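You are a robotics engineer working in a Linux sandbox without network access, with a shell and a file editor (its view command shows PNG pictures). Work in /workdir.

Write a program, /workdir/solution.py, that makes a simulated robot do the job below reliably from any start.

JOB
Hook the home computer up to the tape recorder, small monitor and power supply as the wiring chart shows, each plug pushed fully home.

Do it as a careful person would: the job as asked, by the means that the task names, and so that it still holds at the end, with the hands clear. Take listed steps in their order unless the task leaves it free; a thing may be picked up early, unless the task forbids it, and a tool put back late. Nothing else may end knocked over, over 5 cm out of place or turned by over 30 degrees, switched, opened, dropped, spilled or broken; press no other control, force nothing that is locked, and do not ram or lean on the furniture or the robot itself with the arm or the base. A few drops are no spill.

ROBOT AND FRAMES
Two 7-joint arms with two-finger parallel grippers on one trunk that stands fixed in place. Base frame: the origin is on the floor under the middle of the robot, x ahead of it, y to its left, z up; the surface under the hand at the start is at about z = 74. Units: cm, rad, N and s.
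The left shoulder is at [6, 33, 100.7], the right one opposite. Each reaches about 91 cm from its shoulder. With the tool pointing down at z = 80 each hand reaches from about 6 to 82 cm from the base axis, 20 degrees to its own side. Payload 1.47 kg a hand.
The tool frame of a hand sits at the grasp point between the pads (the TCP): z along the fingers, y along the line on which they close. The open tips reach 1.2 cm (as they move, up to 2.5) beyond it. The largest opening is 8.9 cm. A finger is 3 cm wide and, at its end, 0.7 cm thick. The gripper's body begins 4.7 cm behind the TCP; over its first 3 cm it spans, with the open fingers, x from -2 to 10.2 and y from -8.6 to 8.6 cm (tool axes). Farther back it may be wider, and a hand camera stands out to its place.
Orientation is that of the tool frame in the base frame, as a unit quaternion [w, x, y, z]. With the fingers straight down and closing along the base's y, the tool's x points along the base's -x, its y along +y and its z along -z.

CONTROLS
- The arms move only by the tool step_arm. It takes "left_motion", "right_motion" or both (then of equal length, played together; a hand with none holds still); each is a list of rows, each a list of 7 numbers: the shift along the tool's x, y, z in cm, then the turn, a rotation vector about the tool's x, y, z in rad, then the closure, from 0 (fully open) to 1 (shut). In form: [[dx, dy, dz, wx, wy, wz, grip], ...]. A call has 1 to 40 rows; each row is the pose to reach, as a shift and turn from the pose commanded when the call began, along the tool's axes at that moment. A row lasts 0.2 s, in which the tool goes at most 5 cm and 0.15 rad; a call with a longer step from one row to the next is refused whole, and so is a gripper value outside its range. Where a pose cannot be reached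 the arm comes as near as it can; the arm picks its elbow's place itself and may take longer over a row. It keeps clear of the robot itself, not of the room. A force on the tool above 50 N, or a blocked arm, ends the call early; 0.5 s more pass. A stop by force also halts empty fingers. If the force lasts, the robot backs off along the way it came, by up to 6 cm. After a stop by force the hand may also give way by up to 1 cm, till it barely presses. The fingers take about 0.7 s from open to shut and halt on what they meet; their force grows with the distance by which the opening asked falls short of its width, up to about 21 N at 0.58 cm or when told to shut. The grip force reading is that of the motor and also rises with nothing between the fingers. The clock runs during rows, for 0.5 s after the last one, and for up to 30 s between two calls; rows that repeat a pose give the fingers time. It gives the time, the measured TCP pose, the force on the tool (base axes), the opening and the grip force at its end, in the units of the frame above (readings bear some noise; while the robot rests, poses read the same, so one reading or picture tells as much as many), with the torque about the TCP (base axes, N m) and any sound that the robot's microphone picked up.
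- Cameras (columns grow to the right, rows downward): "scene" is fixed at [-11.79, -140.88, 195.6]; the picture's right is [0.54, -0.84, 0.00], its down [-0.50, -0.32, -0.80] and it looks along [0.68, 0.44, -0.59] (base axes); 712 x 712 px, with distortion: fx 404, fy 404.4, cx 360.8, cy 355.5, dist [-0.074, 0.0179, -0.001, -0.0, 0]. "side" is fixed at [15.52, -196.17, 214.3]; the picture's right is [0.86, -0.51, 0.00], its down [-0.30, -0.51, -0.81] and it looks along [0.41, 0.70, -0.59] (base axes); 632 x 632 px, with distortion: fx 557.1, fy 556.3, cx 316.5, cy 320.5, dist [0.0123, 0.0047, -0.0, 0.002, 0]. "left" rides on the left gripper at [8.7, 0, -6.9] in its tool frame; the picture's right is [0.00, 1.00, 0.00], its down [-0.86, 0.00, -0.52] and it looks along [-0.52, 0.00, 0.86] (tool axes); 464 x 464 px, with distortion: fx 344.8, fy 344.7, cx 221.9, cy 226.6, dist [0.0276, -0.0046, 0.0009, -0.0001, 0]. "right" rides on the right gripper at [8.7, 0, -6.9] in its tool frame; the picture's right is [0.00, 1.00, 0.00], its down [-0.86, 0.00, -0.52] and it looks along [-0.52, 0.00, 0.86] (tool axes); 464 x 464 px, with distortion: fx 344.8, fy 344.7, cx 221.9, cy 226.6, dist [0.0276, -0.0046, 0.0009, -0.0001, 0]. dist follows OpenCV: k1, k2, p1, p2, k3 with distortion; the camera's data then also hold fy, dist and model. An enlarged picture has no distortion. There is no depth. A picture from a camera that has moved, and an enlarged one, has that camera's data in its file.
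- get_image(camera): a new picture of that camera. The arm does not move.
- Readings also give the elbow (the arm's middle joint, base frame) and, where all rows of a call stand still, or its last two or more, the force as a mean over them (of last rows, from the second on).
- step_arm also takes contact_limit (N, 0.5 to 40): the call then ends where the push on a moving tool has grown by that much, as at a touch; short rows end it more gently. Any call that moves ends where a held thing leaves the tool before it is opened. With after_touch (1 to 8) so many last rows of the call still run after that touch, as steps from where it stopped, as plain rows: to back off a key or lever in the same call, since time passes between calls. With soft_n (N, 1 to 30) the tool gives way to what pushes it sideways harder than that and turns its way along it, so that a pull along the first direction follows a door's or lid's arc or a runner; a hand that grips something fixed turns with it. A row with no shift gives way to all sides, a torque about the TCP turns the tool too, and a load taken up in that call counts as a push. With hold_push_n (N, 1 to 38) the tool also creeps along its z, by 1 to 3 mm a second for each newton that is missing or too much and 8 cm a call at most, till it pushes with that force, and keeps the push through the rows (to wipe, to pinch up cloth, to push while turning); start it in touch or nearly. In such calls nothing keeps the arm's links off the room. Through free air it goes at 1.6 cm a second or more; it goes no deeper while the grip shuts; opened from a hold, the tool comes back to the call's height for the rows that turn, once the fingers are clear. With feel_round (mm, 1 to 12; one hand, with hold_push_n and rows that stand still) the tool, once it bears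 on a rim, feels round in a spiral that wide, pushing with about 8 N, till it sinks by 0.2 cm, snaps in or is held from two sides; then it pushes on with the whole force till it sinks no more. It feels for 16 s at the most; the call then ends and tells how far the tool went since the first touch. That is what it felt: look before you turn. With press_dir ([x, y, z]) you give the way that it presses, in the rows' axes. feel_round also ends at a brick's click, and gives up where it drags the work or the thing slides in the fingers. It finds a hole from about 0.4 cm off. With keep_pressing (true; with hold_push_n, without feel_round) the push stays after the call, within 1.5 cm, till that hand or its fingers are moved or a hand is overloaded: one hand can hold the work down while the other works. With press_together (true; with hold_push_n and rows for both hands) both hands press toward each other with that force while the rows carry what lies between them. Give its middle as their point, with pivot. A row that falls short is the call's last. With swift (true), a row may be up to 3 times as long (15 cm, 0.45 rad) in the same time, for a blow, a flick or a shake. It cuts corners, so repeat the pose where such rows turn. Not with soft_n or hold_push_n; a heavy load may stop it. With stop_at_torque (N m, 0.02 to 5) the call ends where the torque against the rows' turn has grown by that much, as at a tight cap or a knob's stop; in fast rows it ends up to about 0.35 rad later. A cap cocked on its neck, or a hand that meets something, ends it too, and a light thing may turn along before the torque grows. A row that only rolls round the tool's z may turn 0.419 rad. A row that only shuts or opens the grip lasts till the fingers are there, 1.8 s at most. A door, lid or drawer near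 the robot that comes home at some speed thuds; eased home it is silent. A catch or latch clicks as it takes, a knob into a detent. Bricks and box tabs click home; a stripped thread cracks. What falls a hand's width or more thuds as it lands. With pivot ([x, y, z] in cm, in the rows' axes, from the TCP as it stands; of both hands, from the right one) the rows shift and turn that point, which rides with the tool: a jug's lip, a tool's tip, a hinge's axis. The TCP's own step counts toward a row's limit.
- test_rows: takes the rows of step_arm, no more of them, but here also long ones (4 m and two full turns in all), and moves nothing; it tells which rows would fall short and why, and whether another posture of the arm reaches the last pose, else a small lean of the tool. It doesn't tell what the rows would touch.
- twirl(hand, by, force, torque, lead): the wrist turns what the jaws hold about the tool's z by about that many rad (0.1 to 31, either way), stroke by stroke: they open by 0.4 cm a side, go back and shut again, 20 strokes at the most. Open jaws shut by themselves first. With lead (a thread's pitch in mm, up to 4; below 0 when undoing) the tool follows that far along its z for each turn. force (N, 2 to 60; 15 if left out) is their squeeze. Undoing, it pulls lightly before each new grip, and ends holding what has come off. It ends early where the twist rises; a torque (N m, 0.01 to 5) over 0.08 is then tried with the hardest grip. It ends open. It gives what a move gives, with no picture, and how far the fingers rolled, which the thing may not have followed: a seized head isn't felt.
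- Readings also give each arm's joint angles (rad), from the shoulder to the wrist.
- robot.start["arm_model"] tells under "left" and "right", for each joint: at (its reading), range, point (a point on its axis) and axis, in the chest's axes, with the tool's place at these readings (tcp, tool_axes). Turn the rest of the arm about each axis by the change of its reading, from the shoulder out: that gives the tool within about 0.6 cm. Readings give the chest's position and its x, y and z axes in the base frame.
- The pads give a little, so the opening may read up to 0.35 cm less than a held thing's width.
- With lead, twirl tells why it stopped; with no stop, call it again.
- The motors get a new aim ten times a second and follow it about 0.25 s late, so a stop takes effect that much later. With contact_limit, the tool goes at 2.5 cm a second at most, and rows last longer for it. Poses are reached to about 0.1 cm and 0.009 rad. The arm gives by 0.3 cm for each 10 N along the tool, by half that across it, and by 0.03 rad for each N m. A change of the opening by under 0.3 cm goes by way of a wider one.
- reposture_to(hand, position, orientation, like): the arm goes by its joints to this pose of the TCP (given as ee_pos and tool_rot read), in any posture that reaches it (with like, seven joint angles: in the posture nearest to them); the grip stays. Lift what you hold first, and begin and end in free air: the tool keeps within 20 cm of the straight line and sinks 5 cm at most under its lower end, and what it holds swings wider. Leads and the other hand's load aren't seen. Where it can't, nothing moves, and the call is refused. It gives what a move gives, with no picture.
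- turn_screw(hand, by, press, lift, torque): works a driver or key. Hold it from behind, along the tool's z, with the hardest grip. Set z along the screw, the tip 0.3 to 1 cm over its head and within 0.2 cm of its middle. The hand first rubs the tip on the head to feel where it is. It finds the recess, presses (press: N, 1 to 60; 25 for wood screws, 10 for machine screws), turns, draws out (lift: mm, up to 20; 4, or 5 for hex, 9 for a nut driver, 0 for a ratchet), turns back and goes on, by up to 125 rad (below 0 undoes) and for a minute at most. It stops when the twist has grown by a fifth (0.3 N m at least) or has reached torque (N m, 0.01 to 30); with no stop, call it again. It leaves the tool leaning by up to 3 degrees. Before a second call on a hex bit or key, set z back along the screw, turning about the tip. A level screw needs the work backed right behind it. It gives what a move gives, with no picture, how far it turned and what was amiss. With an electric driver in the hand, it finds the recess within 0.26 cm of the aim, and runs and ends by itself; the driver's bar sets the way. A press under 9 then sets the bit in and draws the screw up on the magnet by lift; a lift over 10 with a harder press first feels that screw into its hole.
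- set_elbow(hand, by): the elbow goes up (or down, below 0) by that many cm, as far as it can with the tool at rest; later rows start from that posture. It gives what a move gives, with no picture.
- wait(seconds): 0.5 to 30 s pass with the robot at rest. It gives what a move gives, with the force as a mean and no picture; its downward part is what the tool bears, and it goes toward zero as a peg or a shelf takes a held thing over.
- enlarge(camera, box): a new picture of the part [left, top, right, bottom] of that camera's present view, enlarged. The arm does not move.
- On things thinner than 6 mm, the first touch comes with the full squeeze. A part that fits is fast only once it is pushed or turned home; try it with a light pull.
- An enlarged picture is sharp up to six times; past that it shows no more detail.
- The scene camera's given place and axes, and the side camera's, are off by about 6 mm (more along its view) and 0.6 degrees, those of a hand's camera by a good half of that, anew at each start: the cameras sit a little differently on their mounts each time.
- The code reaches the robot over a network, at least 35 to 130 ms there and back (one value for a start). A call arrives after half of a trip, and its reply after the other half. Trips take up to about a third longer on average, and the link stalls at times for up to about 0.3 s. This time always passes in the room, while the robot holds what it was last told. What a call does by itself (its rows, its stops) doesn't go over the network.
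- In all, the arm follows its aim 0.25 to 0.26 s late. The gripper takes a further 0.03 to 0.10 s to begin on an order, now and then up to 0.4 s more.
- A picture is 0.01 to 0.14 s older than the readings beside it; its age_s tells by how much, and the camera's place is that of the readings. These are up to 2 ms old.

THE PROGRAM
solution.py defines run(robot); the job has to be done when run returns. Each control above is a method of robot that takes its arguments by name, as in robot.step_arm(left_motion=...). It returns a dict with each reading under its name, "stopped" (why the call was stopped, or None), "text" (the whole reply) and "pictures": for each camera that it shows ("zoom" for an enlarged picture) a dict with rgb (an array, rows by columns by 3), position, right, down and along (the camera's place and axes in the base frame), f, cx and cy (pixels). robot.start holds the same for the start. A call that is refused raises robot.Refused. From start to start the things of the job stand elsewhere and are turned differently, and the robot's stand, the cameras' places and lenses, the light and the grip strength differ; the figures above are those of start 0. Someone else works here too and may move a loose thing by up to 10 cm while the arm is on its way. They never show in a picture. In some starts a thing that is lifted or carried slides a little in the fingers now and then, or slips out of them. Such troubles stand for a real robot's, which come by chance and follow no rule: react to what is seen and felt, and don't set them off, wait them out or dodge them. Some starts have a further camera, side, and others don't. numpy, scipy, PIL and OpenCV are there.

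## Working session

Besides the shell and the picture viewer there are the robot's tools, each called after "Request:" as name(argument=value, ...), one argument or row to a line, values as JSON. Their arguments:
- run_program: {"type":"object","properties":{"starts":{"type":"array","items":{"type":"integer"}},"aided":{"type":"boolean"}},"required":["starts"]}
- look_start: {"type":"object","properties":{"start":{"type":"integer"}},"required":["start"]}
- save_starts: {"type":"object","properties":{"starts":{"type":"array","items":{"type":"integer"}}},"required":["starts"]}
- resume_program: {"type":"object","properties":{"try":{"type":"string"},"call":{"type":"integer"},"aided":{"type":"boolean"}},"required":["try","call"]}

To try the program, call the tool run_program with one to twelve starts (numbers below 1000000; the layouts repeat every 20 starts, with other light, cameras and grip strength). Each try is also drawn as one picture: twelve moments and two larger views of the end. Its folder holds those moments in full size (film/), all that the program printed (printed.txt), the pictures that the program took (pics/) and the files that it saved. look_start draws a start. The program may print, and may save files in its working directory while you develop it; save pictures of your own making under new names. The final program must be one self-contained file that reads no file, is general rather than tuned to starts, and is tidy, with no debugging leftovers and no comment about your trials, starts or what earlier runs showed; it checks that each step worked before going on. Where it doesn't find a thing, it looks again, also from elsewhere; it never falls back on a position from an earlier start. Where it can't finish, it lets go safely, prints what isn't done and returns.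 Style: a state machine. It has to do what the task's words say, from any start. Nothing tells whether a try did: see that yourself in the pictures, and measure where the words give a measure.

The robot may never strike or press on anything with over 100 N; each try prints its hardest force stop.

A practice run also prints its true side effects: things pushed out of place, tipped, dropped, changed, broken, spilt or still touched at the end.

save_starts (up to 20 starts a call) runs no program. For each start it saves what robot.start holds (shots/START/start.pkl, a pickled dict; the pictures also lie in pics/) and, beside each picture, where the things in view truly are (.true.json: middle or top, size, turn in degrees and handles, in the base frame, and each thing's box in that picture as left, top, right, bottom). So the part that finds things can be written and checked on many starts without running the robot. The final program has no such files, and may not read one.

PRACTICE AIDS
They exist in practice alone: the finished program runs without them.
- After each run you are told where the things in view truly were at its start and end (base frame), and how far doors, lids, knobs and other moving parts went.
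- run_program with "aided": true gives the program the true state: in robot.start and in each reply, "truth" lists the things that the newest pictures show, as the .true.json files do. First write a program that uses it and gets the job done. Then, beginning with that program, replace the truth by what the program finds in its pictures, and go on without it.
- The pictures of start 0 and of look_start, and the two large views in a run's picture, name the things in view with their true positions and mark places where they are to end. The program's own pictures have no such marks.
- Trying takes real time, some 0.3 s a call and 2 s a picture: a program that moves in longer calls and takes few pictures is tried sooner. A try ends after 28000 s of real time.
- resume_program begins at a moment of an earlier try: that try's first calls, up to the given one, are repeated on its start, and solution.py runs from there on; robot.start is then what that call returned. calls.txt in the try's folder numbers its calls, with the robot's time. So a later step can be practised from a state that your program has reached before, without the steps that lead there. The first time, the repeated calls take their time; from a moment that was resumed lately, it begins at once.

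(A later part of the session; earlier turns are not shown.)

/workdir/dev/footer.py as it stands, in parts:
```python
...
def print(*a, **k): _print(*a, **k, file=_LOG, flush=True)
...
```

```bash
cd /workdir; cat src/00* src/60* src/20*; cat dev/footer.py; grep -v '^  *call' runs/018_start304/log.txt | cut -c1-200 | head -150
```

```text
"""Wires the home computer to the tape recorder, the monitor and the power supply.

The hand cameras find the devices and the plugs by fitting their outlines to the pictures. Each plug
is gripped from above and behind, shown to the camera together with its socket, and pushed in by
small corrected steps till it snaps home. Units are cm, rad and N.
"""
import itertools
from collections import Counter, defaultdict, namedtuple
from enum import Enum, auto

import cv2
import numpy as np
from numpy import radians
from numpy.linalg import norm
from scipy.spatial.transform import Rotation

# The wiring chart.
Link = namedtuple("Link", "colour device label")
CHART = [Link("white", "recorder", "EAR"), Link("white", "computer", "EAR"),
         Link("red", "recorder", "MIC"), Link("red", "computer", "MIC"),
         Link("yellow", "computer", "VIDEO"), Link("yellow", "monitor", "VIDEO"),
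         Link("black", "computer", "POWER")]

# The devices: width, depth and height, and how far left of the front's middle each socket lies.
DEVICES = {"recorder": (14.0, 21.5, 6.0), "computer": (30.0, 20.5, 6.0), "monitor": (21.0, 21.0, 21.0)}
SOCKETS = {"recorder": {"MIC": 3.0, "EAR": -3.0},
           "computer": {"EAR": 10.5, "MIC": 3.5, "VIDEO": -3.5, "POWER": -10.5},
           "monitor": {"VIDEO": 6.0}}
SOCKET_HEIGHT = 3.0
RING_RADIUS = 0.75

# The plugs: length and radius of each pin; place and radius of the rims of the body and the boot.
PINS = {"white": (1.4, 0.175), "red": (1.4, 0.175), "yellow": (1.0, 0.225), "black": (1.0, 0.275)}
BODY = [(0.0, 0.71), (-2.35, 0.71), (-2.85, 0.5)]
BOOT = [(-2.75, 0.42), (-3.8, 0.28)]
HALF_BODY = 1.4
PLUG_MIDDLE = np.array([-HALF_BODY, 0, 0])
AXIS_HEIGHT = 0.6

# The robot.
ROUGH_TABLE_HEIGHT = 74.0
WORK_AREA = ((15.0, -50.0), (85.0, 65.0))
NEAREST_WALL = 49.0
FULL_OPENING = 8.87
FINGER_REACH = 2.5
FINGER_HALF_WIDTH = 1.5
FOREARM_OFFSET = 8.0
LINK_RADIUS = 6.0
LOWEST_ELBOW = 108.0


# --------------------------------------------------------------------------- the hands

class Hand:
    """One arm with its gripper and its camera. All hands share the robot's latest readings."""

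    def __init__(self, robot, name, readings):
        self.robot, self.name, self.readings = robot, name, readings
        self.side = 1 if name == "left" else -1
        chest = Pose(readings["chest position"], np.array(readings["chest axes"]).T)
        self.arm = ArmModel(readings["arm_model"][name], chest, self.side)
        self.aim, self.closure = self.pose, 0.0
        self.mount_error = Pose(np.zeros(3), np.eye(3))
        self.lens = self._raw_view(readings["pictures"][name])

    @property
    def pose(self):
        w, x, y, z = self.readings[f"{self.name}_tool_rot"]
        return Pose(self.readings[f"{self.name}_ee_pos"], Rotation.from_quat([x, y, z, w]).as_matrix())

    @property
    def force(self):
        return np.array(self.readings[f"{self.name}_ft_force"])

    @property
    def joints(self):
        return np.array(self.readings[f"{self.name}_joint angles"])

    @property
    def opening(self):
        return self.readings[f"{self.name}_grip_width"]

    def move(self, *goals, stride=3.0, rest=0, guard=None):
        """Go through goals in straight lines; guard (N) stops at a touch. Tells whether it got there."""
        poses = [self.aim]
        for goal in goals or [self.aim]:
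            poses += poses[-1].line_to(goal, stride)
        poses = poses[1:] + poses[-1:] * rest
        options = {} if guard is None else {"contact_limit": guard}
        for first in range(0, len(poses), 40):
            part, back = poses[first:first + 40], self.aim.inverse()
            rows = [[*map(float, step.p), *map(float, turn_vector(step.R)), self.closure]
                    for step in (back @ pose for pose in part)]
            self.readings.update(self.robot.step_arm(**{f"{self.name}_motion": rows}, **options))
            self.aim, load = part[-1], norm(self.force)
            if self.readings["stopped"] or norm(self.pose.p - self.aim.p) > 0.5 + 0.07 * load \
                    or norm(turn_vector(self.pose.R.T @ self.aim.R)) > 0.04 + 0.003 * load:
                self.aim = self.pose
                return False
        return True

    def set_opening(self, opening):
        self.closure = float(np.clip(1 - opening / FULL_OPENING, 0, 1))
        self.move(rest=3)

    def corrected(self, goal, gain=1.0):
        """The aim that takes up the difference between goal and where the tool has come to rest."""
        spin = turn_vector(goal.R @ self.pose.R.T)
        return Pose(self.aim.p + gain * (goal.p - self.pose.p), turn(0.7 * gain * spin) @ self.aim.R)

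    def settle(self, goal, tolerance):
        for _ in range(3):
            if norm(goal.p - self.pose.p) < tolerance or norm(self.force) > 5:
                break
            self.move(self.corrected(goal, 0.8), rest=1)

    def swing(self, goal, joints):
        """Go by the joints to goal, in this posture. Tells whether it got there."""
        x, y, z, w = map(float, Rotation.from_matrix(goal.R).as_quat())
        try:
            self.readings.update(self.robot.reposture_to(
                hand=self.name, position=goal.p.tolist(), orientation=[w, x, y, z], like=joints.tolist()))
        except self.robot.Refused:
            return False
        arrived = not self.readings["stopped"] and norm(self.pose.p - goal.p) < 0.5
        self.aim = goal if arrived else self.pose
        return arrived

    def _raw_view(self, picture):
        """The picture with its camera in the tool's frame, at the place that the robot gives."""
        view = View(picture)
        view.camera = self.pose.inverse() @ view.camera
        return view

    def view(self, picture):
        """The picture with its camera at the true place, and the fingers marked as hiding the rest."""
        view = self._raw_view(picture)
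        view.camera = self.mount_error @ view.camera
        for corners in finger_corners(self.opening):
            view.cover(corners)
        view.camera = self.pose @ view.camera
        return view

    def calibrate(self, picture):
        """Find how the camera sits on its mount from where it shows the open fingertips."""
        views = [self.lens, self._raw_view(picture)]
        seen, match = fit(views, finger_outline, Pose(np.zeros(3), np.eye(3)),
                          [0.25, 0.25, 0.3, 0.005, 0.005, 0.005], [0.2, 0.08, 0.03])
        if match > 0.45:
            self.mount_error = seen.inverse()
        return match > 0.45

    def picture(self):
        return self.robot.get_image(camera=self.name)["pictures"][self.name]

    def look(self):
        return self.view(self.picture())

    def zoom(self, point, radius):
        """An enlarged view of what lies within radius of point."""
        point = (self.pose @ self.mount_error).inverse().apply(point)
        size = self.lens.clear.shape[0] - 1
        half = int(np.clip(radius * self.lens.scale(point), size / 12, size / 2))
        column, row = (int(np.clip(value, half, size - half)) for value in self.lens.project(point))
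        reply = self.robot.enlarge(camera=self.name, box=[column - half, row - half, column + half, row + half])
        return self.view(reply["pictures"]["zoom"])


# --------------------------------------------------------------------------- arm model

class ArmModel:
    """Kinematics of one arm, to foresee its joint limits and where its links will be."""

    def __init__(self, model, chest, side):
        self.side = side
        self.zero = np.array(model["at"])
        self.limits = np.array(model["range"])
        self.points = chest.apply(model["point"])
        axes = np.array(model["axis"]) @ chest.R.T
        self.axes = axes / norm(axes, axis=1, keepdims=True)
        self.tool = chest @ Pose(model["tcp"], np.array(model["tool_axes"]).T)

    def frames(self, joints):
        """A point on each joint's axis, the axes, and the tool's pose."""
        points, axes = np.empty((7, 3)), np.empty((7, 3))
        R, p = np.eye(3), np.zeros(3)
        for i in range(7):
            points[i], axes[i] = R @ self.points[i] + p, R @ self.axes[i]
            R = R @ turn(self.axes[i] * (joints[i] - self.zero[i]))
            p = points[i] - R @ self.points[i]
        return points, axes, Pose(p, R) @ self.tool

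    @staticmethod
    def lean(points):
        """Angle of the elbow out of the upright plane through shoulder and wrist, left positive."""
        reach, elbow = points[4] - points[0], points[3] - points[0]
        left = np.cross(UP, reach)
        return np.arctan2(elbow @ left * norm(reach), elbow @ np.cross(reach, left))

    def _linearise(self, joints, goal):
        points, axes, tool = self.frames(joints)
        jacobian = np.vstack([np.cross(axes, tool.p - points).T / 100, axes.T])
        miss = np.r_[(goal.p - tool.p) / 100, cv2.Rodrigues(goal.R @ tool.R.T)[0].ravel()]
        return jacobian, miss, points, axes

    def solve(self, goal, lean, present):
        """Joint angles that reach goal with the elbow at this lean, or None.

        The shoulder has two ways to hold the arm alike; it stays in the way of the present posture.
        """
        inward = -self.side * np.sign(lean)
        joints = np.array([-0.9 * inward, -0.6, 0.9 * inward, 2.3, 0.6 * inward, 0.8, 2.8 * inward])
        for _ in range(40):
            jacobian, miss, points, axes = self._linearise(joints, goal)
            now, slope = self.lean(points), np.zeros(7)
            for i in range(4):
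                moved = points.copy()
                moved[i + 1:] += 1e-4 * np.cross(axes[i], points[i + 1:] - points[i])
                slope[i] = wrap(self.lean(moved) - now) / 1e-4
            jacobian, miss = np.vstack([jacobian, 0.3 * slope]), np.r_[miss, 0.3 * wrap(lean - now)]
            if norm(miss) < 2e-4:
                if abs(present[1]) > 0.6 and present[1] * joints[1] < 0:
                    joints[:3] = joints[:3] * [1, -1, 1] + [np.pi, 0, np.pi]
                return wrap(joints - self.limits.mean(1)) + self.limits.mean(1)
            step = np.linalg.solve(jacobian.T @ jacobian + 1e-5 * np.eye(7), jacobian.T @ miss)
            joints += step * min(1.0, 0.4 / np.abs(step).max())
        return None

    def follow(self, joints, goals):
        """The postures passed on straight lines through goals with least joint motion, or None."""
        postures, here = [np.array(joints, float)], self.frames(joints)[2]
        for goal in goals:
            for pose in here.line_to(goal, 2.5):
                joints = postures[-1].copy()
                for _ in range(3):
                    jacobian, miss = self._linearise(joints, pose)[:2]
                    joints += jacobian.T @ np.linalg.solve(jacobian @ jacobian.T + 1e-5 * np.eye(6), miss)
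                if norm(miss) > 0.01:
                    return None
                postures.append(joints)
            here = goal
        return postures

    def spare(self, joints):
        """How far a posture is from the joints' limits: 1 is ample, 0 is at a limit."""
        left = np.minimum(joints - self.limits[:, 0], self.limits[:, 1] - joints)
        return min(np.delete(left, 3).min() / 0.4, (self.limits[3, 1] - joints[3]) / 0.25, (joints[3] - 0.6) / 0.5)

    def links(self, joints):
        """Points along the middle of the arm from the elbow to the wrist, and the tool's pose."""
        points, axes, tool = self.frames(joints)
        forearm = points[3] + self.side * (FOREARM_OFFSET * axes[3] - np.outer([0, 10, 20], axes[4]))
        return np.vstack([points[3], forearm, points[4]]), tool




# ---- DEV ONLY
import pickle as _pk, time as _tm, os as _os, traceback as _tb
np.set_printoptions(precision=2, suppress=True, linewidth=200)
_LIMIT, _RETRIES = 800, 22
_LOG = open('log.txt', 'w'); _print = print
def print(*a, **k): _print(*a, **k, file=_LOG, flush=True)
_D = {'truth': {}, 'n': 0, 'calls': 0, 'job': None}
_NAMES = {'recorder': 'tape recorder', 'computer': 'home computer', 'monitor': 'small monitor'}
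class _Spy:
    def __init__(self, robot):
        self._r = robot; self.Refused = robot.Refused; self.start = dict(robot.start); self._note(self.start)
    def _note(self, rep):
        by = {}
        for t in rep.get('truth') or []: by.setdefault(t['name'], []).append(t)
        _D['now'] = rep.get('truth')
        for k, v in by.items(): _D['truth'][k] = v
    def __getattr__(self, name):
        f = getattr(self._r, name)
        def g(**kw):
            _D['calls'] += 1
            try: rep = f(**kw)
            except self.Refused as e:
                print('   REFUSED', name, str(e)[:300]); raise
            self._note(rep)
            extra = [l for l in rep['text'].split('\n') if l and not l.startswith(('left', 'right', 'chest', 'clock', 'truth'))]
            if name in ('step_arm', 'reposture_to'):
                h = kw.get('hand') or ('left' if 'left_motion' in kw else 'right')
                print('   #%d %s %s %s p %s F %s w %.2f/%.0f %s %s' % (_D['calls'], name[:4], h[0], len(kw.get(h + '_motion', [])) or np.round(rep[h + '_joint angles'], 1), np.array(rep[h + '_ee_pos']), np.array(rep[h + '_ft_force']), rep[h + '_grip_width'], rep[h + '_gripper_force'], (rep['stopped'] or '').split(';')[0], [e for e in extra if not e.startswith('stopped')] or ''))
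            return rep
        return g
def _tplugs(col):
    return [Pose(np.array(t['centre']) + attitude(radians(t['yaw'] + 90), radians(t['tilt'] - 90))[:, 0] * (3.8 - t['size'][2] / 2), attitude(radians(t['yaw'] + 90), radians(t['tilt'] - 90))) for t in _D['truth'].get(col + ' plug', [])]
def _tdev(n):
    for t in _D['truth'].get(_NAMES[n], []):
        yw = radians(t['yaw'] + 90)
        return Pose(np.array([*t['centre'][:2], 74.]) - heading(yw) * (t['size'][1] / 2 - (0.7 if n == 'monitor' else 0)), attitude(yw))
def _fmt(P, T=None):
    if P is None: return 'None'
    s = '%s %.1f' % (P.p, np.degrees(P.yaw))
    if isinstance(T, list): T = min(T, key=lambda t: norm(t.p - P.p), default=None)
    if T is not None: s += ' (err %s %.1f%s)' % (T.inverse().apply(P.p), np.degrees(wrap(P.yaw - T.yaw)), ' tp %.0f' % np.degrees(T.pitch) if abs(T.pitch) > 0.01 else '')
    return s
def _wrap(owner, name, after):
    g = globals() if owner is None else None
    f = g[name] if g else getattr(owner, name)
    def w(*a, **k):
        t = _tm.process_time(); r = f(*a, **k); after(r, _tm.process_time() - t, *a, **k); return r
    if g: g[name] = w
    else: setattr(owner, name, w)
def _keep(view, dt, hand, picture):
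    j = _D['job']
    with open('v%03d.pkl' % _D['n'], 'wb') as f:
        _pk.dump(dict(pic={k: v for k, v in picture.items()}, hand=hand.name, tool=(hand.pose.p, hand.pose.R), mount=(hand.mount_error.p, hand.mount_error.R), opening=hand.opening,
                      truth=_D['truth'], state=_D.get('state'), link=j and j.link and tuple(j.link), call=_D['calls'],
                      held=j and j.held and (j.held.p, j.held.R), plug=j and j.plug and (j.plug.p, j.plug.R),
< truncated lines 313-344 >
...inverse().apply(p.p) for p in _tplugs(self.link.colour) if norm(p.p - S.p) < 4], 'home', self.link in self.home)
        return r
    setattr(Job, name, w)
for _s in State:
    if _s is not State.DONE: _state(_s.name.lower())
_run = run
def run(robot):
    _D['t0'] = _tm.time()
    try: _run(_Spy(robot))
    except Exception: print(_tb.format_exc()); _print(_tb.format_exc()[-600:])
    j = _D['job']; _print('home', len(j.home & j.scene.filled), 'attempts', sum(j.attempts.values()), 'calls', _D['calls'])
    print('END calls', _D['calls'], 'rt %.0f' % (_tm.time() - _D['t0']))
FIRST_LOOK None call 0 t 0 rt 0
   calib left True [0.02 0.05 0.09]
   v000   devices 1.5s rec [58.51 34.48 74.  ] -0.4 (err [-0.04 -0.02  0.  ] -0.4) q0.57; com [58.71 10.5  74.  ] -2.1 (err [-0.04 -0.06  0.  ] -0.1) q0.41
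   wall 44.884787518701714
   calib right True [-0.02 -0.42  0.05]
   v001   devices 1.3s rec [58.51 34.48 74.  ] -0.4 (err [-0.04 -0.02  0.  ] -0.4) q0.57; com [58.55 10.7  74.  ] -1.9 (err [-0.21  0.13  0.  ] 0.1) q0.43; mon [ 58.21 -27.83  74.  ] -0.4 (err [0.11 0
   wall 44.884787518701714
SURVEY None call 0 t 0 rt 5
   #1 repo l [-0.6 -1.   0.5  2.7  0.5  1.2  2.8] p [ 34.53  29.92 100.03] F [0.2 0.  0. ] w 8.89/0  
   calib left True [0.01 0.04 0.06]
   v002   v003   v004   devices 4.7s rec [58.53 34.47 74.  ] -0.4 (err [-0.02 -0.03  0.  ] -0.4) q0.61; com [58.82 10.5  74.  ] -2.2 (err [ 0.07 -0.06  0.  ] -0.2) q0.53; mon [ 58.21 -27.83  74.  ] -0
   wall 44.966512127321266
   plugs 3.9s red [54.86 20.53 74.6 ] -5.8 (err [-0.13 -0.08  0.  ] -0.8) q1.83; [56.92 43.94 74.6 ] -5.8 (err [-0.17 -0.07  0.  ] -0.8) q1.64
   plugs 3.9s white [47.6  24.43 74.6 ] -1.1 (err [ 0.   -0.03  0.02] 0.9 tp -1) q1.58; [47.14 12.35 74.6 ] -2.4 (err [-0.06 -0.11  0.  ] -0.4) q1.57
   plugs 3.9s yellow [55.51 12.1  74.6 ] -16.8 (err [ 0.09 -0.04  0.  ] 1.2) q1.70
   #5 repo r [ 0.4 -0.4  0.4  2.3 -0.   1.  -2.3] p [34.8  -4.53 99.95] F [-0.4 -0.7 -0.5] w 8.89/0  
   calib right True [-0.04 -0.41  0.06]
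   v005   v006   v007   devices 3.6s rec [58.53 34.47 74.  ] -0.4 (err [-0.02 -0.03  0.  ] -0.4) q0.61; com [58.61 10.67 74.  ] -1.5 (err [-0.15  0.11  0.  ] 0.5) q0.49; mon [ 58.44 -27.87  74.  ] -0.
   wall 44.966512127321266
   plugs 4.1s black [52.5   0.55 74.6 ] 0.6 (err [-0.3   0.05  0.  ] 0.6) q1.99
   plugs 4.1s red [54.58 20.63 74.6 ] -4.0 (err [-0.42 -0.    0.  ] 1.0) q1.83; [56.92 43.94 74.6 ] -5.8 (err [-0.17 -0.07  0.  ] -0.8) q1.64
   plugs 4.1s white [46.97 12.48 74.6 ] -2.3 (err [-0.23  0.02  0.  ] -0.3) q1.75; [47.6  24.43 74.6 ] -1.1 (err [ 0.   -0.03  0.02] 0.9 tp -1) q1.58
   plugs 4.1s yellow [ 45.97 -17.33  74.6 ] -18.3 (err [-0.15 -0.04  0.  ] -0.3) q1.73; [55.1  12.31 74.6 ] -20.6 (err [-0.36  0.04  0.  ] -2.6) q1.73
   #9 repo r [ 0.6 -0.8 -0.2  2.7 -0.3  1.1 -2.6] p [ 34.57 -24.37  99.97] F [ 0.  -0.5 -0.8] w 8.89/0  
   calib right True [-0.03 -0.41  0.07]
   v008   v009   v010   devices 2.3s rec [58.53 34.47 74.  ] -0.4 (err [-0.02 -0.03  0.  ] -0.4) q0.61; com [58.61 10.77 74.  ] -1.5 (err [-0.15  0.21  0.  ] 0.5) q0.44; mon [ 58.25 -27.86  74.  ] -0.
   wall 44.966512127321266
   plugs 3.0s black [52.39  0.58 74.6 ] 0.1 (err [-0.41  0.08  0.  ] 0.1) q2.03; [ 44.74 -47.38  74.6 ] 175.9 (err [ -8.06 -47.88   0.  ] 175.9) q0.85
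   plugs 3.0s red [54.58 20.63 74.6 ] -4.0 (err [-0.42 -0.    0.  ] 1.0) q1.83; [56.92 43.94 74.6 ] -5.8 (err [-0.17 -0.07  0.  ] -0.8) q1.64
   plugs 3.0s white [46.97 12.48 74.6 ] -2.3 (err [-0.23  0.02  0.  ] -0.3) q1.75; [47.6  24.43 74.6 ] -1.1 (err [ 0.   -0.03  0.02] 0.9 tp -1) q1.58
   plugs 3.0s yellow [55.1  12.31 74.6 ] -20.6 (err [-0.36  0.04  0.  ] -2.6) q1.73; [ 45.9  -17.24  74.6 ] -18.8 (err [-0.24  0.01  0.  ] -0.8) q1.67
TOUCH_TABLE None call 12 t 27 rt 67
   #13 step r 4 p [ 34.59 -24.34 100.01] F [ 0.1 -1.2 -1.1] w 0.00/18  
   #14 repo r [ 1.  -0.2 -0.9  2.4 -0.3  0.7 -2.8] p [ 51.24 -27.74  92.78] F [ 0.7 -0.3  0.7] w 0.00/18  
   #15 step r 5 p [ 51.16 -27.72  77.96] F [-0.4  0.7 -0.1] w 0.00/18  
   #16 step r 38 p [ 51.22 -27.76  76.71] F [ 0.3 -0.6  0.5] w 0.00/18 stopped in row 16 (right hand): the force on the tool changed by as much as was asked 
   #17 step r 8 p [ 48.3  -27.68  89.96] F [ 0.4 -0.4  0.7] w 0.00/18  
CHOOSE None call 17 t 50 rt 94
   plan 0.2s ('left', array([3., 0., 0.]), (2.5, 0.35), -42, True)
APPROACH white/recorder/EAR call 17 t 50 rt 94
   #18 repo r [ 0.8 -1.1 -0.5  2.4 -0.5  1.6 -2.8] p [ 31.97 -34.01 108.04] F [0.3 0.3 0.2] w 0.00/18  
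   #19 step l 4 p [ 34.55  29.89 100.05] F [ 0.  -0.6 -0.5] w 2.47/0  
   #20 repo l [-1.2 -0.7  1.2  2.3  0.8  1.2  2.7] p [45.6  24.43 92.59] F [ 0.5 -0.3 -0.9] w 2.47/0  
   #21 step l 4 p [45.5  24.4  85.55] F [ 0.   0.5 -0.8] w 2.47/0  
   v011   track ['[58.53 34.47 74.  ] -0.4 (err [-0.02 -0.03  0.  ] -0.4)']
   plugs 0.9s black [52.39  0.58 74.6 ] 0.1 (err [-0.41  0.08  0.  ] 0.1) q2.03; [ 44.74 -47.38  74.6 ] 175.9 (err [ -8.06 -47.88   0.  ] 175.9) q0.85
   plugs 0.9s red [54.58 20.63 74.6 ] -4.0 (err [-0.42 -0.    0.  ] 1.0) q1.83; [56.92 43.94 74.6 ] -5.8 (err [-0.17 -0.07  0.  ] -0.8) q1.64
   plugs 0.9s yellow [55.43 12.16 74.6 ] -16.3 (err [ 0. -0.  0.] 1.7) q1.87; [ 45.9  -17.24  74.6 ] -18.8 (err [-0.24  0.01  0.  ] -0.8) q1.67
   plugs 1.1s white [46.97 12.48 74.6 ] -2.3 (err [-0.23  0.02  0.  ] -0.3) q1.75; [47.63 24.47 74.6 ] -1.6 (err [0.03 0.01 0.02] 0.4 tp -1) q1.73
GRASP white/recorder/EAR call 22 t 57 rt 108
   #23 step l 4 p [45.64 24.57 79.06] F [0.7 0.6 0.9] w 2.47/0  
   v012   refit 0.2s [47.61 24.45 74.6 ] -1.8 (err [ 0.01 -0.01  0.02] 0.2 tp -1) m 0.44 shift [-0.03 -0.02  0.  ] pitch 0.0 roll 0
   #25 step l 10 p [45.61 24.51 76.88] F [-0.6  0.7  1.6] w 2.47/0 stopped in row 9 (left hand): the force on the tool changed by as much as was asked 
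   #26 step l 2 p [45.61 24.47 76.83] F [-1.3  0.1  5. ] w 2.47/0  
   #27 step l 4 p [45.67 24.24 76.88] F [-1.2 -2.9  5. ] w 1.39/24  
   v013   refit 1.9s [47.75 24.14 74.6 ] -2.3 (err [ 0.05 -0.02 -0.08] -0.3 tp -1) m 0.50 shift [ 0.16 -0.02 -0.01] pitch 0.2 roll 9
   held [47.67 24.14 74.67] -2.3 (err [-0.03 -0.01 -0.01] -0.3 tp -1)
CARRY white/recorder/EAR call 28 t 68 rt 132
   #29 step l 15 p [51.1  31.55 81.81] F [-0.3 -0.6  0.1] w 1.39/24  
   v014   track ['[58.53 34.47 74.  ] -0.4 (err [-0.02 -0.03  0.  ] -0.4)']
   #31 step l 7 p [53.65 31.44 78.38] F [-0.9  0.  -0.2] w 1.39/24  
AIM white/recorder/EAR call 31 t 78 rt 165
   v015   ring [58.59 31.47 77.  ] [0.08 0.01 0.  ] true err [ 0.04 -0.03  0.  ]
   refit 2.7s [55.68 31.38 76.18] -1.1 (err [-0.02 -0.   -0.02] -0.1) m 0.56 shift [ 0.01 -0.03  0.  ] pitch 0.3 roll 10
   held [55.68 31.38 76.18] -1.1 (err [-0.02 -0.   -0.02] -0.1)
PUSH white/recorder/EAR call 32 t 78 rt 169
   #33 step l 4 p [54.91 31.57 79.18] F [-0.1 -0.8  0.3] w 1.39/24  
   #34 step l 2 p [54.9  31.56 79.18] F [ 0.9 -0.1 -1.3] w 1.39/24  
   #35 step l 3 p [55.08 31.45 79.27] F [-0.7 -0.6  0.1] w 1.39/25  
   #36 step l 3 p [55.36 31.53 79.22] F [-1.7  2.4  0.5] w 1.39/24  
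   #37 step l 3 p [55.55 31.52 79.2 ] F [-2.8  0.6  2.5] w 1.39/24  
   #38 step l 3 p [55.76 31.53 79.19] F [-2.2  0.8  2. ] w 1.39/25  
   #39 step l 3 p [55.9  31.53 79.22] F [-5.3 -1.   2.8] w 1.39/24  
   #40 step l 3 p [56.02 31.51 79.2 ] F [-7.   0.6  1.6] w 1.39/24  
   #41 step l 3 p [56.1  31.52 79.21] F [-10.6  -1.5   2.3] w 1.39/24  
   #42 step l 3 p [56.46 31.54 79.21] F [-7.9 -1.2 -0.5] w 1.39/24  ['heard: snap']
   #43 step l 3 p [56.49 31.53 79.24] F [-9.5 -0.7 -1.3] w 1.39/24  
   #44 step l 3 p [56.55 31.52 79.22] F [-11.3  -1.6  -1.8] w 1.39/24  
RELEASE white/recorder/EAR call 44 t 95 rt 215
   #45 step l 2 p [56.55 31.52 79.22] F [-3.9  0.   1.4] w 1.39/24  
   #46 step l 4 p [56.64 31.46 79.22] F [-0.4 -0.3 -0.6] w 2.42/0  
   #47 step l 6 p [55.98 31.47 84.29] F [ 0.4  0.5 -0.7] w 2.42/0  
VERIFY white/recorder/EAR call 47 t 100 rt 222
   v016   track ['[58.54 34.51 74.  ] -0.9 (err [-0.01  0.01  0.  ] -0.9)']
   plugs 0.4s black [52.39  0.58 74.6 ] 0.1 (err [-0.41  0.08  0.  ] 0.1) q2.03; [ 44.74 -47.38  74.6 ] 175.9 (err [ -8.06 -47.88   0.  ] 175.9) q0.85
   plugs 0.4s red [54.58 20.63 74.6 ] -4.0 (err [-0.42  0.05  0.  ] 5.0) q1.83; [56.92 43.94 74.6 ] -5.8 (err [-0.17 -0.07  0.  ] -0.8) q1.64
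   plugs 0.4s yellow [55.43 12.16 74.6 ] -16.3 (err [ 0. -0.  0.] 1.7) q1.87; [ 45.9  -17.24  74.6 ] -18.8 (err [-0.24  0.01  0.  ] -0.8) q1.67
   plugs 1.1s white [46.97 12.48 74.6 ] -2.3 (err [-0.52  0.41 -0.1 ] 44.7) q1.75; [57.56 19.49 74.6 ] -22.7 (err [ -0.94 -12.01  -2.4 ] -22.7) q0.69
   v017   refit 1.2s [58.47 31.48 77.  ] -0.6 (err [-0.03 -0.02  0.  ] -0.6) m 0.44 shift [ 0.18 -0.03  0.  ] pitch 0.0 roll 10
   seated [-0.02 -0.03  0.  ]
The white plug is in the recorder's EAR socket.
   TRUE gap [array([-0.05,  0.  ,  0.  ])] home True
CHOOSE white/recorder/EAR call 49 t 100 rt 229
   plan 0.2s None
CHOOSE red/recorder/MIC call 49 t 100 rt 229
SURVEY red/recorder/MIC call 49 t 100 rt 229
   #50 step l 5 p [53.15 31.55 90.06] F [ 0.4 -0.1  0.3] w 2.42/0  
   #51 repo l [-0.9 -1.2  0.7  2.6  0.7  1.4  2.6] p [ 34.66  29.94 100.  ] F [-0.3  0.8  0.4] w 2.42/0  
   #52 step l 4 p [ 34.67  29.95 100.  ] F [-0.1  0.8 -0.7] w 8.87/0  
   calib left True [0.03 0.05 0.05]
   v018   v019   v020   devices 4.7s rec [58.54 34.49 74.  ] -0.4 (err [-0.01 -0.01  0.  ] -0.4) q0.44; com [58.71 10.53 74.  ] -2.3 (err [-0.04 -0.03  0.  ] -0.3) q0.52; mon [ 58.25 -27.86  74.  ] -0
   wall 44.890079422165726
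   plugs 3.9s black [52.39  0.58 74.6 ] 0.1 (err [-0.41  0.08  0.  ] 0.1) q2.03; [ 44.74 -47.38  74.6 ] 175.9 (err [ -8.06 -47.88   0.  ] 175.9) q0.85
   plugs 3.9s red [54.75 20.55 74.6 ] -9.7 (err [-0.24  0.    0.  ] -0.7) q1.83; [56.91 43.98 74.6 ] -5.8 (err [-0.18 -0.03  0.  ] -0.8) q0.93
   plugs 3.9s white [46.92 11.81 74.6 ] -46.2 (err [-0.06 -0.08 -0.1 ] 0.8) q1.50
   plugs 3.9s yellow [55.3  12.18 74.6 ] -15.8 (err [-0.13 -0.03  0.  ] 2.2) q1.75; [ 45.9  -17.24  74.6 ] -18.8 (err [-0.24  0.01  0.  ] -0.8) q1.67
   #56 repo r [ 1.3 -0.4 -0.4  2.3 -0.4  1.1 -2. ] p [34.72 -4.43 99.99] F [-0.8 -0.5  0.3] w 0.00/18  
   #57 step r 4 p [ 34.75  -4.42 100.  ] F [ 0.8 -0.4 -0.6] w 8.90/0  
   calib right True [-0.04 -0.39  0.06]
   v021   v022   v023   devices 3.4s rec [58.54 34.49 74.  ] -0.4 (err [-0.01 -0.01  0.  ] -0.4) q0.44; com [58.61 10.69 74.  ] -1.5 (err [-0.15  0.13  0.  ] 0.5) q0.49; mon [ 58.42 -27.86  74.  ] -0.
   wall 44.890079422165726
   plugs 4.9s black [52.41  0.55 74.6 ] 0.8 (err [-0.39  0.05  0.  ] 0.8) q1.98; [ 44.74 -47.38  74.6 ] 175.9 (err [ -8.06 -47.88   0.  ] 175.9) q0.85
   plugs 4.9s red [54.58 20.66 74.6 ] -8.7 (err [-0.43  0.08  0.  ] 0.3) q1.78; [56.91 43.98 74.6 ] -5.8 (err [-0.18 -0.03  0.  ] -0.8) q0.93
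   plugs 4.9s white [46.94 12.08 74.6 ] -42.3 (err [-0.24  0.12 -0.1 ] 4.7) q1.00
   plugs 4.9s yellow [55.15 12.35 74.6 ] -19.5 (err [-0.32  0.09  0.  ] -1.5) q1.74; [ 45.88 -17.29  74.6 ] -18.0 (err [-0.25 -0.04  0.  ] 0.0) q1.72
   #61 repo r [ 1.1 -1.  -0.5  2.6 -0.6  1.3 -2.3] p [ 34.58 -24.31  99.98] F [-0.7 -0.4 -0.2] w 8.90/0  
   calib right True [-0.02 -0.41  0.07]
   v024   v025   v026   devices 2.0s rec [58.54 34.49 74.  ] -0.4 (err [-0.01 -0.01  0.  ] -0.4) q0.44; com [58.54 10.74 74.  ] -1.2 (err [-0.23  0.17  0.  ] 0.8) q0.44; mon [ 58.24 -27.87  74.  ] -0.
   wall 44.890079422165726
   plugs 1.7s black [52.39  0.55 74.6 ] 0.4 (err [-0.41  0.05  0.  ] 0.4) q2.04; [ 44.94 -47.38  74.6 ] 177.6 (err [ -7.86 -47.88   0.  ] 177.6) q0.86
   plugs 1.7s red [54.58 20.66 74.6 ] -8.7 (err [-0.43  0.08  0.  ] 0.3) q1.78; [56.91 43.98 74.6 ] -5.8 (err [-0.18 -0.03  0.  ] -0.8) q0.93
   plugs 1.7s white [46.94 12.08 74.6 ] -42.3 (err [-0.24  0.12 -0.1 ] 4.7) q1.00
   plugs 1.7s yellow [55.15 12.35 74.6 ] -19.5 (err [-0.32  0.09  0.  ] -1.5) q1.74; [ 45.88 -17.27  74.6 ] -18.6 (err [-0.26 -0.01  0.  ] -0.6) q1.68
   #65 repo l [-1.  -0.9  0.8  2.4  0.6  1.6  2.6] p [ 34.58  29.86 100.03] F [0.4 0.2 0.1] w 8.87/0  
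   calib left True [0.03 0.05 0.05]
   v027   v028   v029   devices 2.0s rec [58.64 34.43 74.  ] -0.1 (err [ 0.09 -0.07  0.  ] -0.1) q0.46; com [58.89 10.5  74.  ] -1.9 (err [ 0.14 -0.06  0.  ] 0.1) q0.53; mon [ 58.24 -27.87  74.  ] -0.
   wall 44.72852707907271
   plugs 2.2s black [52.39  0.55 74.6 ] 0.4 (err [-0.41  0.05  0.  ] 0.4) q2.04; [ 44.94 -47.38  74.6 ] 177.6 (err [ -7.86 -47.88   0.  ] 177.6) q0.86
   plugs 2.2s red [54.86 20.49 74.6 ] -9.7 (err [-0.12 -0.04  0.  ] -0.7) q1.82
   plugs 2.2s white [47.   11.72 74.6 ] -46.1 (err [ 0.06 -0.08 -0.1 ] 0.9) q1.53; [28.44 35.94 74.6 ] -1.3 (err [-30.31   2.86  -0.1 ] 45.7) q0.81
   plugs 2.2s yellow [55.15 12.35 74.6 ] -19.5 (err [-0.32  0.09  0.  ] -1.5) q1.74; [ 45.88 -17.27  74.6 ] -18.6 (err [-0.26 -0.01  0.  ] -0.6) q1.68
   #69 repo r [ 1.5 -0.2 -0.7  2.1 -0.1  1.3 -2.3] p [ 34.85  -4.45 100.04] F [-0.1 -1.  -0.1] w 8.90/0  
   calib right True [-0.01 -0.4   0.05]
   v030   v031   v032   devices 1.8s rec [58.64 34.43 74.  ] -0.1 (err [ 0.09 -0.07  0.  ] -0.1) q0.46; com [58.78 10.69 74.  ] -1.9 (err [0.02 0.13 0.  ] 0.1) q0.49; mon [ 58.24 -27.87  74.  ] -0.9 (
   wall 44.72852707907271
   plugs 3.0s black [52.56  0.58 74.6 ] 0.3 (err [-0.24  0.08  0.  ] 0.3) q2.00; [ 44.94 -47.38  74.6 ] 177.6 (err [ -7.86 -47.88   0.  ] 177.6) q0.86
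   plugs 3.0s red [54.86 20.49 74.6 ] -9.7 (err [-0.12 -0.04  0.  ] -0.7) q1.82
   plugs 3.0s white [47.01 12.14 74.6 ] -43.1 (err [-0.24  0.21 -0.1 ] 3.9) q1.09; [28.44 35.94 74.6 ] -1.3 (err [-30.31   2.86  -0.1 ] 45.7) q0.81
   plugs 3.0s yellow [55.15 12.35 74.6 ] -19.5 (err [-0.32  0.09  0.  ] -1.5) q1.74; [ 45.94 -17.27  74.6 ] -16.5 (err [-0.2 -0.   0. ] 1.5) q1.70
   #73 repo r [ 1.3 -0.8 -0.8  2.4 -0.4  1.5 -2.4] p [ 34.79 -24.34  99.98] F [ 0.1  0.9 -0.3] w 8.90/0  
   calib right True [-0.02 -0.41  0.05]
   v033   v034   v035   devices 2.5s rec [58.64 34.43 74.  ] -0.1 (err [ 0.09 -0.07  0.  ] -0.1) q0.46; com [58.78 10.69 74.  ] -1.9 (err [0.02 0.13 0.  ] 0.1) q0.49; mon [ 58.3  -27.85  74.  ] -0.8 (
   wall 44.72852707907271
   plugs 2.2s black [52.56  0.58 74.6 ] 0.3 (err [-0.24  0.08  0.  ] 0.3) q2.00; [ 46.45 -47.74  74.6 ] -6.6 (err [ -6.35 -48.24   0.  ] -6.6) q1.31; [ 40.83 -47.43  74.6 ] 177.3 (err [-11.97 -47.93  
   plugs 2.2s red [54.86 20.49 74.6 ] -9.7 (err [-0.12 -0.04  0.  ] -0.7) q1.82
   plugs 2.2s white [47.01 12.14 74.6 ] -43.1 (err [-0.24  0.21 -0.1 ] 3.9) q1.09; [28.44 35.94 74.6 ] -1.3 (err [-30.31   2.86  -0.1 ] 45.7) q0.81
   plugs 2.2s yellow [55.15 12.35 74.6 ] -19.5 (err [-0.32  0.09  0.  ] -1.5) q1.74; [ 45.84 -17.27  74.6 ] -21.0 (err [-0.29 -0.03  0.  ] -3.0) q1.61
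   #77 repo l [-1.2 -0.8  1.   2.2  0.7  1.4  2.7] p [44.76 24.67 99.97] F [-0.6 -0.1  0.1] w 8.87/0  
   calib left True [0.03 0.06 0.05]
   v036   v037   v038   devices 3.1s rec [58.59 34.46 74.  ] -0.1 (err [ 0.04 -0.04  0.  ] -0.1) q0.41; com [58.8 10.6 74. ] -2.1 (err [0.04 0.04 0.  ] -0.1) q0.49; mon [ 58.3  -27.85  74.  ] -0.8 (er
```

```bash
cd /workdir; grep -n "def find_wall" -A32 src/50*; grep -h "wall" runs/*_start104/log.txt runs/*_start124/log.txt runs/*_start4/log.txt 2>/dev/null | sort | uniq -c | head -20; ls runs/018_start304/pics | head; cat dev/pics.py
```

```text
177:def find_wall(view, recorder):
178-    """Where the wall stands that the table ends at, to the left of the recorder, or None."""
179-    xs, ys = recorder.p[0] + np.arange(-18, 24, 0.5), recorder.p[1] + np.arange(9, 30, 0.1)
180-    points = np.stack([*np.meshgrid(xs, ys), np.full((len(ys), len(xs)), recorder.p[2])], -1)
181-    shown = view.shows(points)
182-    strength = view.edge_strength(points, np.array([1.0, 0, 0]), 1.0)
183-    steady = np.array([np.percentile(row[seen], 25) if seen.sum() > 30 else 0 for row, seen in zip(strength, shown)])
184-    if steady.max() < 0.1:
185-        return None
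186-    return ys[np.argmax(steady > 0.6 * steady.max())] + 1.2
187-
188-
189-def refit_plug(view, colour, guess, spread, rolls=(0,), with_pin=True):
190-    """A close fit from several starts, since shadows and the plug's own edges make false matches."""
191-    starts = [guess @ Pose([x, 0, 0], attitude(roll=radians(roll))) for x in (-0.35, 0, 0.35) for roll in rolls]
192-    fits = [fit_plug(view, colour, start, spread, [0.04, 0.02], with_pin) for start in starts]
193-    return max(fits, key=lambda found: found[1])
194-
195-
196-def gripped_plug(view, colour, guess, table):
197-    """The pose of a plug just gripped on the table. The squeeze may have rolled, turned and tipped it."""
198-    pose, match = refit_plug(view, colour, guess, GRIP_LEEWAY, (-24, -12, 0, 12, 24))
199-    angles = radians(np.arange(0, 360, 60))
200-    corners = pose.apply([[x, radius * np.cos(a), radius * np.sin(a)] for x, radius in BODY for a in angles])
201-    middle = pose.apply(PLUG_MIDDLE)
202-    return pose.shifted(view.at_height(view.project(middle), middle[2] + table - corners[:, 2].min()) - middle), match
203-
204-
205-def held_plug(view, colour, expected):
206-    """The pose of a carried plug. The pull of its lead may have pitched it in the fingers."""
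207-    pose, match = refit_plug(view, colour, expected, GRIP_LEEWAY)
208-    middle, pitches = np.array([GRIP_MIDDLE, 0, 0]), (attitude(pitch=radians(a)) for a in (-14, -8, 8, 14))
209-    fits = [refit_plug(view, colour, expected @ Pose(middle - axes @ middle, axes), GRIP_LEEWAY) for axes in pitches]
      2    wall 50.12410198435998
      3    wall 50.51424883912878
      3    wall 50.541865821352886
      1    wall 50.57462958525349
      2    wall None
000_left.json
000_left.png
000_right.json
000_right.png
000_scene.json
000_scene.png
000_side.json
000_side.png
003_left.json
003_left.png
import sys,glob,os,cv2,numpy as np
run,a,b=sys.argv[1],int(sys.argv[2]),int(sys.argv[3]); zoom=len(sys.argv)>4
F=sorted([f for f in glob.glob(f'runs/{run}/pics/*.png') if a<=int(os.path.basename(f).split('_')[0])<=b and (zoom or 'zoom' not in f)],key=lambda f:int(os.path.basename(f).split('_')[0]))
T=[]
for f in F[:20]:
    im=cv2.resize(cv2.imread(f),(310,310),interpolation=cv2.INTER_AREA)[::-1,::-1].copy()
    for c,w in (((0,0,0),3),((0,255,255),1)): cv2.putText(im,os.path.basename(f)[:-4],(3,14),0,.45,c,w)
    T.append(im)
while len(T)%4: T.append(np.zeros_like(T[0]))
cv2.imwrite('view/a.png',np.vstack([np.hstack(T[i:i+4]) for i in range(0,len(T),4)])); print(len(F))
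```

```bash
cd /workdir; ls -d runs/*start104 runs/*start124 runs/*start304 runs/*start4; python3 - <<'E'
import cv2,numpy as np,glob
a=cv2.imread('runs/018_start304/pics/003_left.png'); b=cv2.imread('runs/018_start304/pics/000_left.png')
d=sorted(glob.glob('runs/*start104'))[-1]; f=sorted(glob.glob(d+'/pics/00[1-9]_left.png'))[0]; c=cv2.imread(f); print(f)
cv2.imwrite('view/a.png',np.hstack([x[::-1,::-1] for x in (a,b,c)]))
E
```

```text
runs/010_start104
runs/011_start104
runs/012_start124
runs/017_start304
runs/018_start304
runs/011_start104/pics/003_left.pngls: cannot access 'runs/*start4': No such file or directory
```

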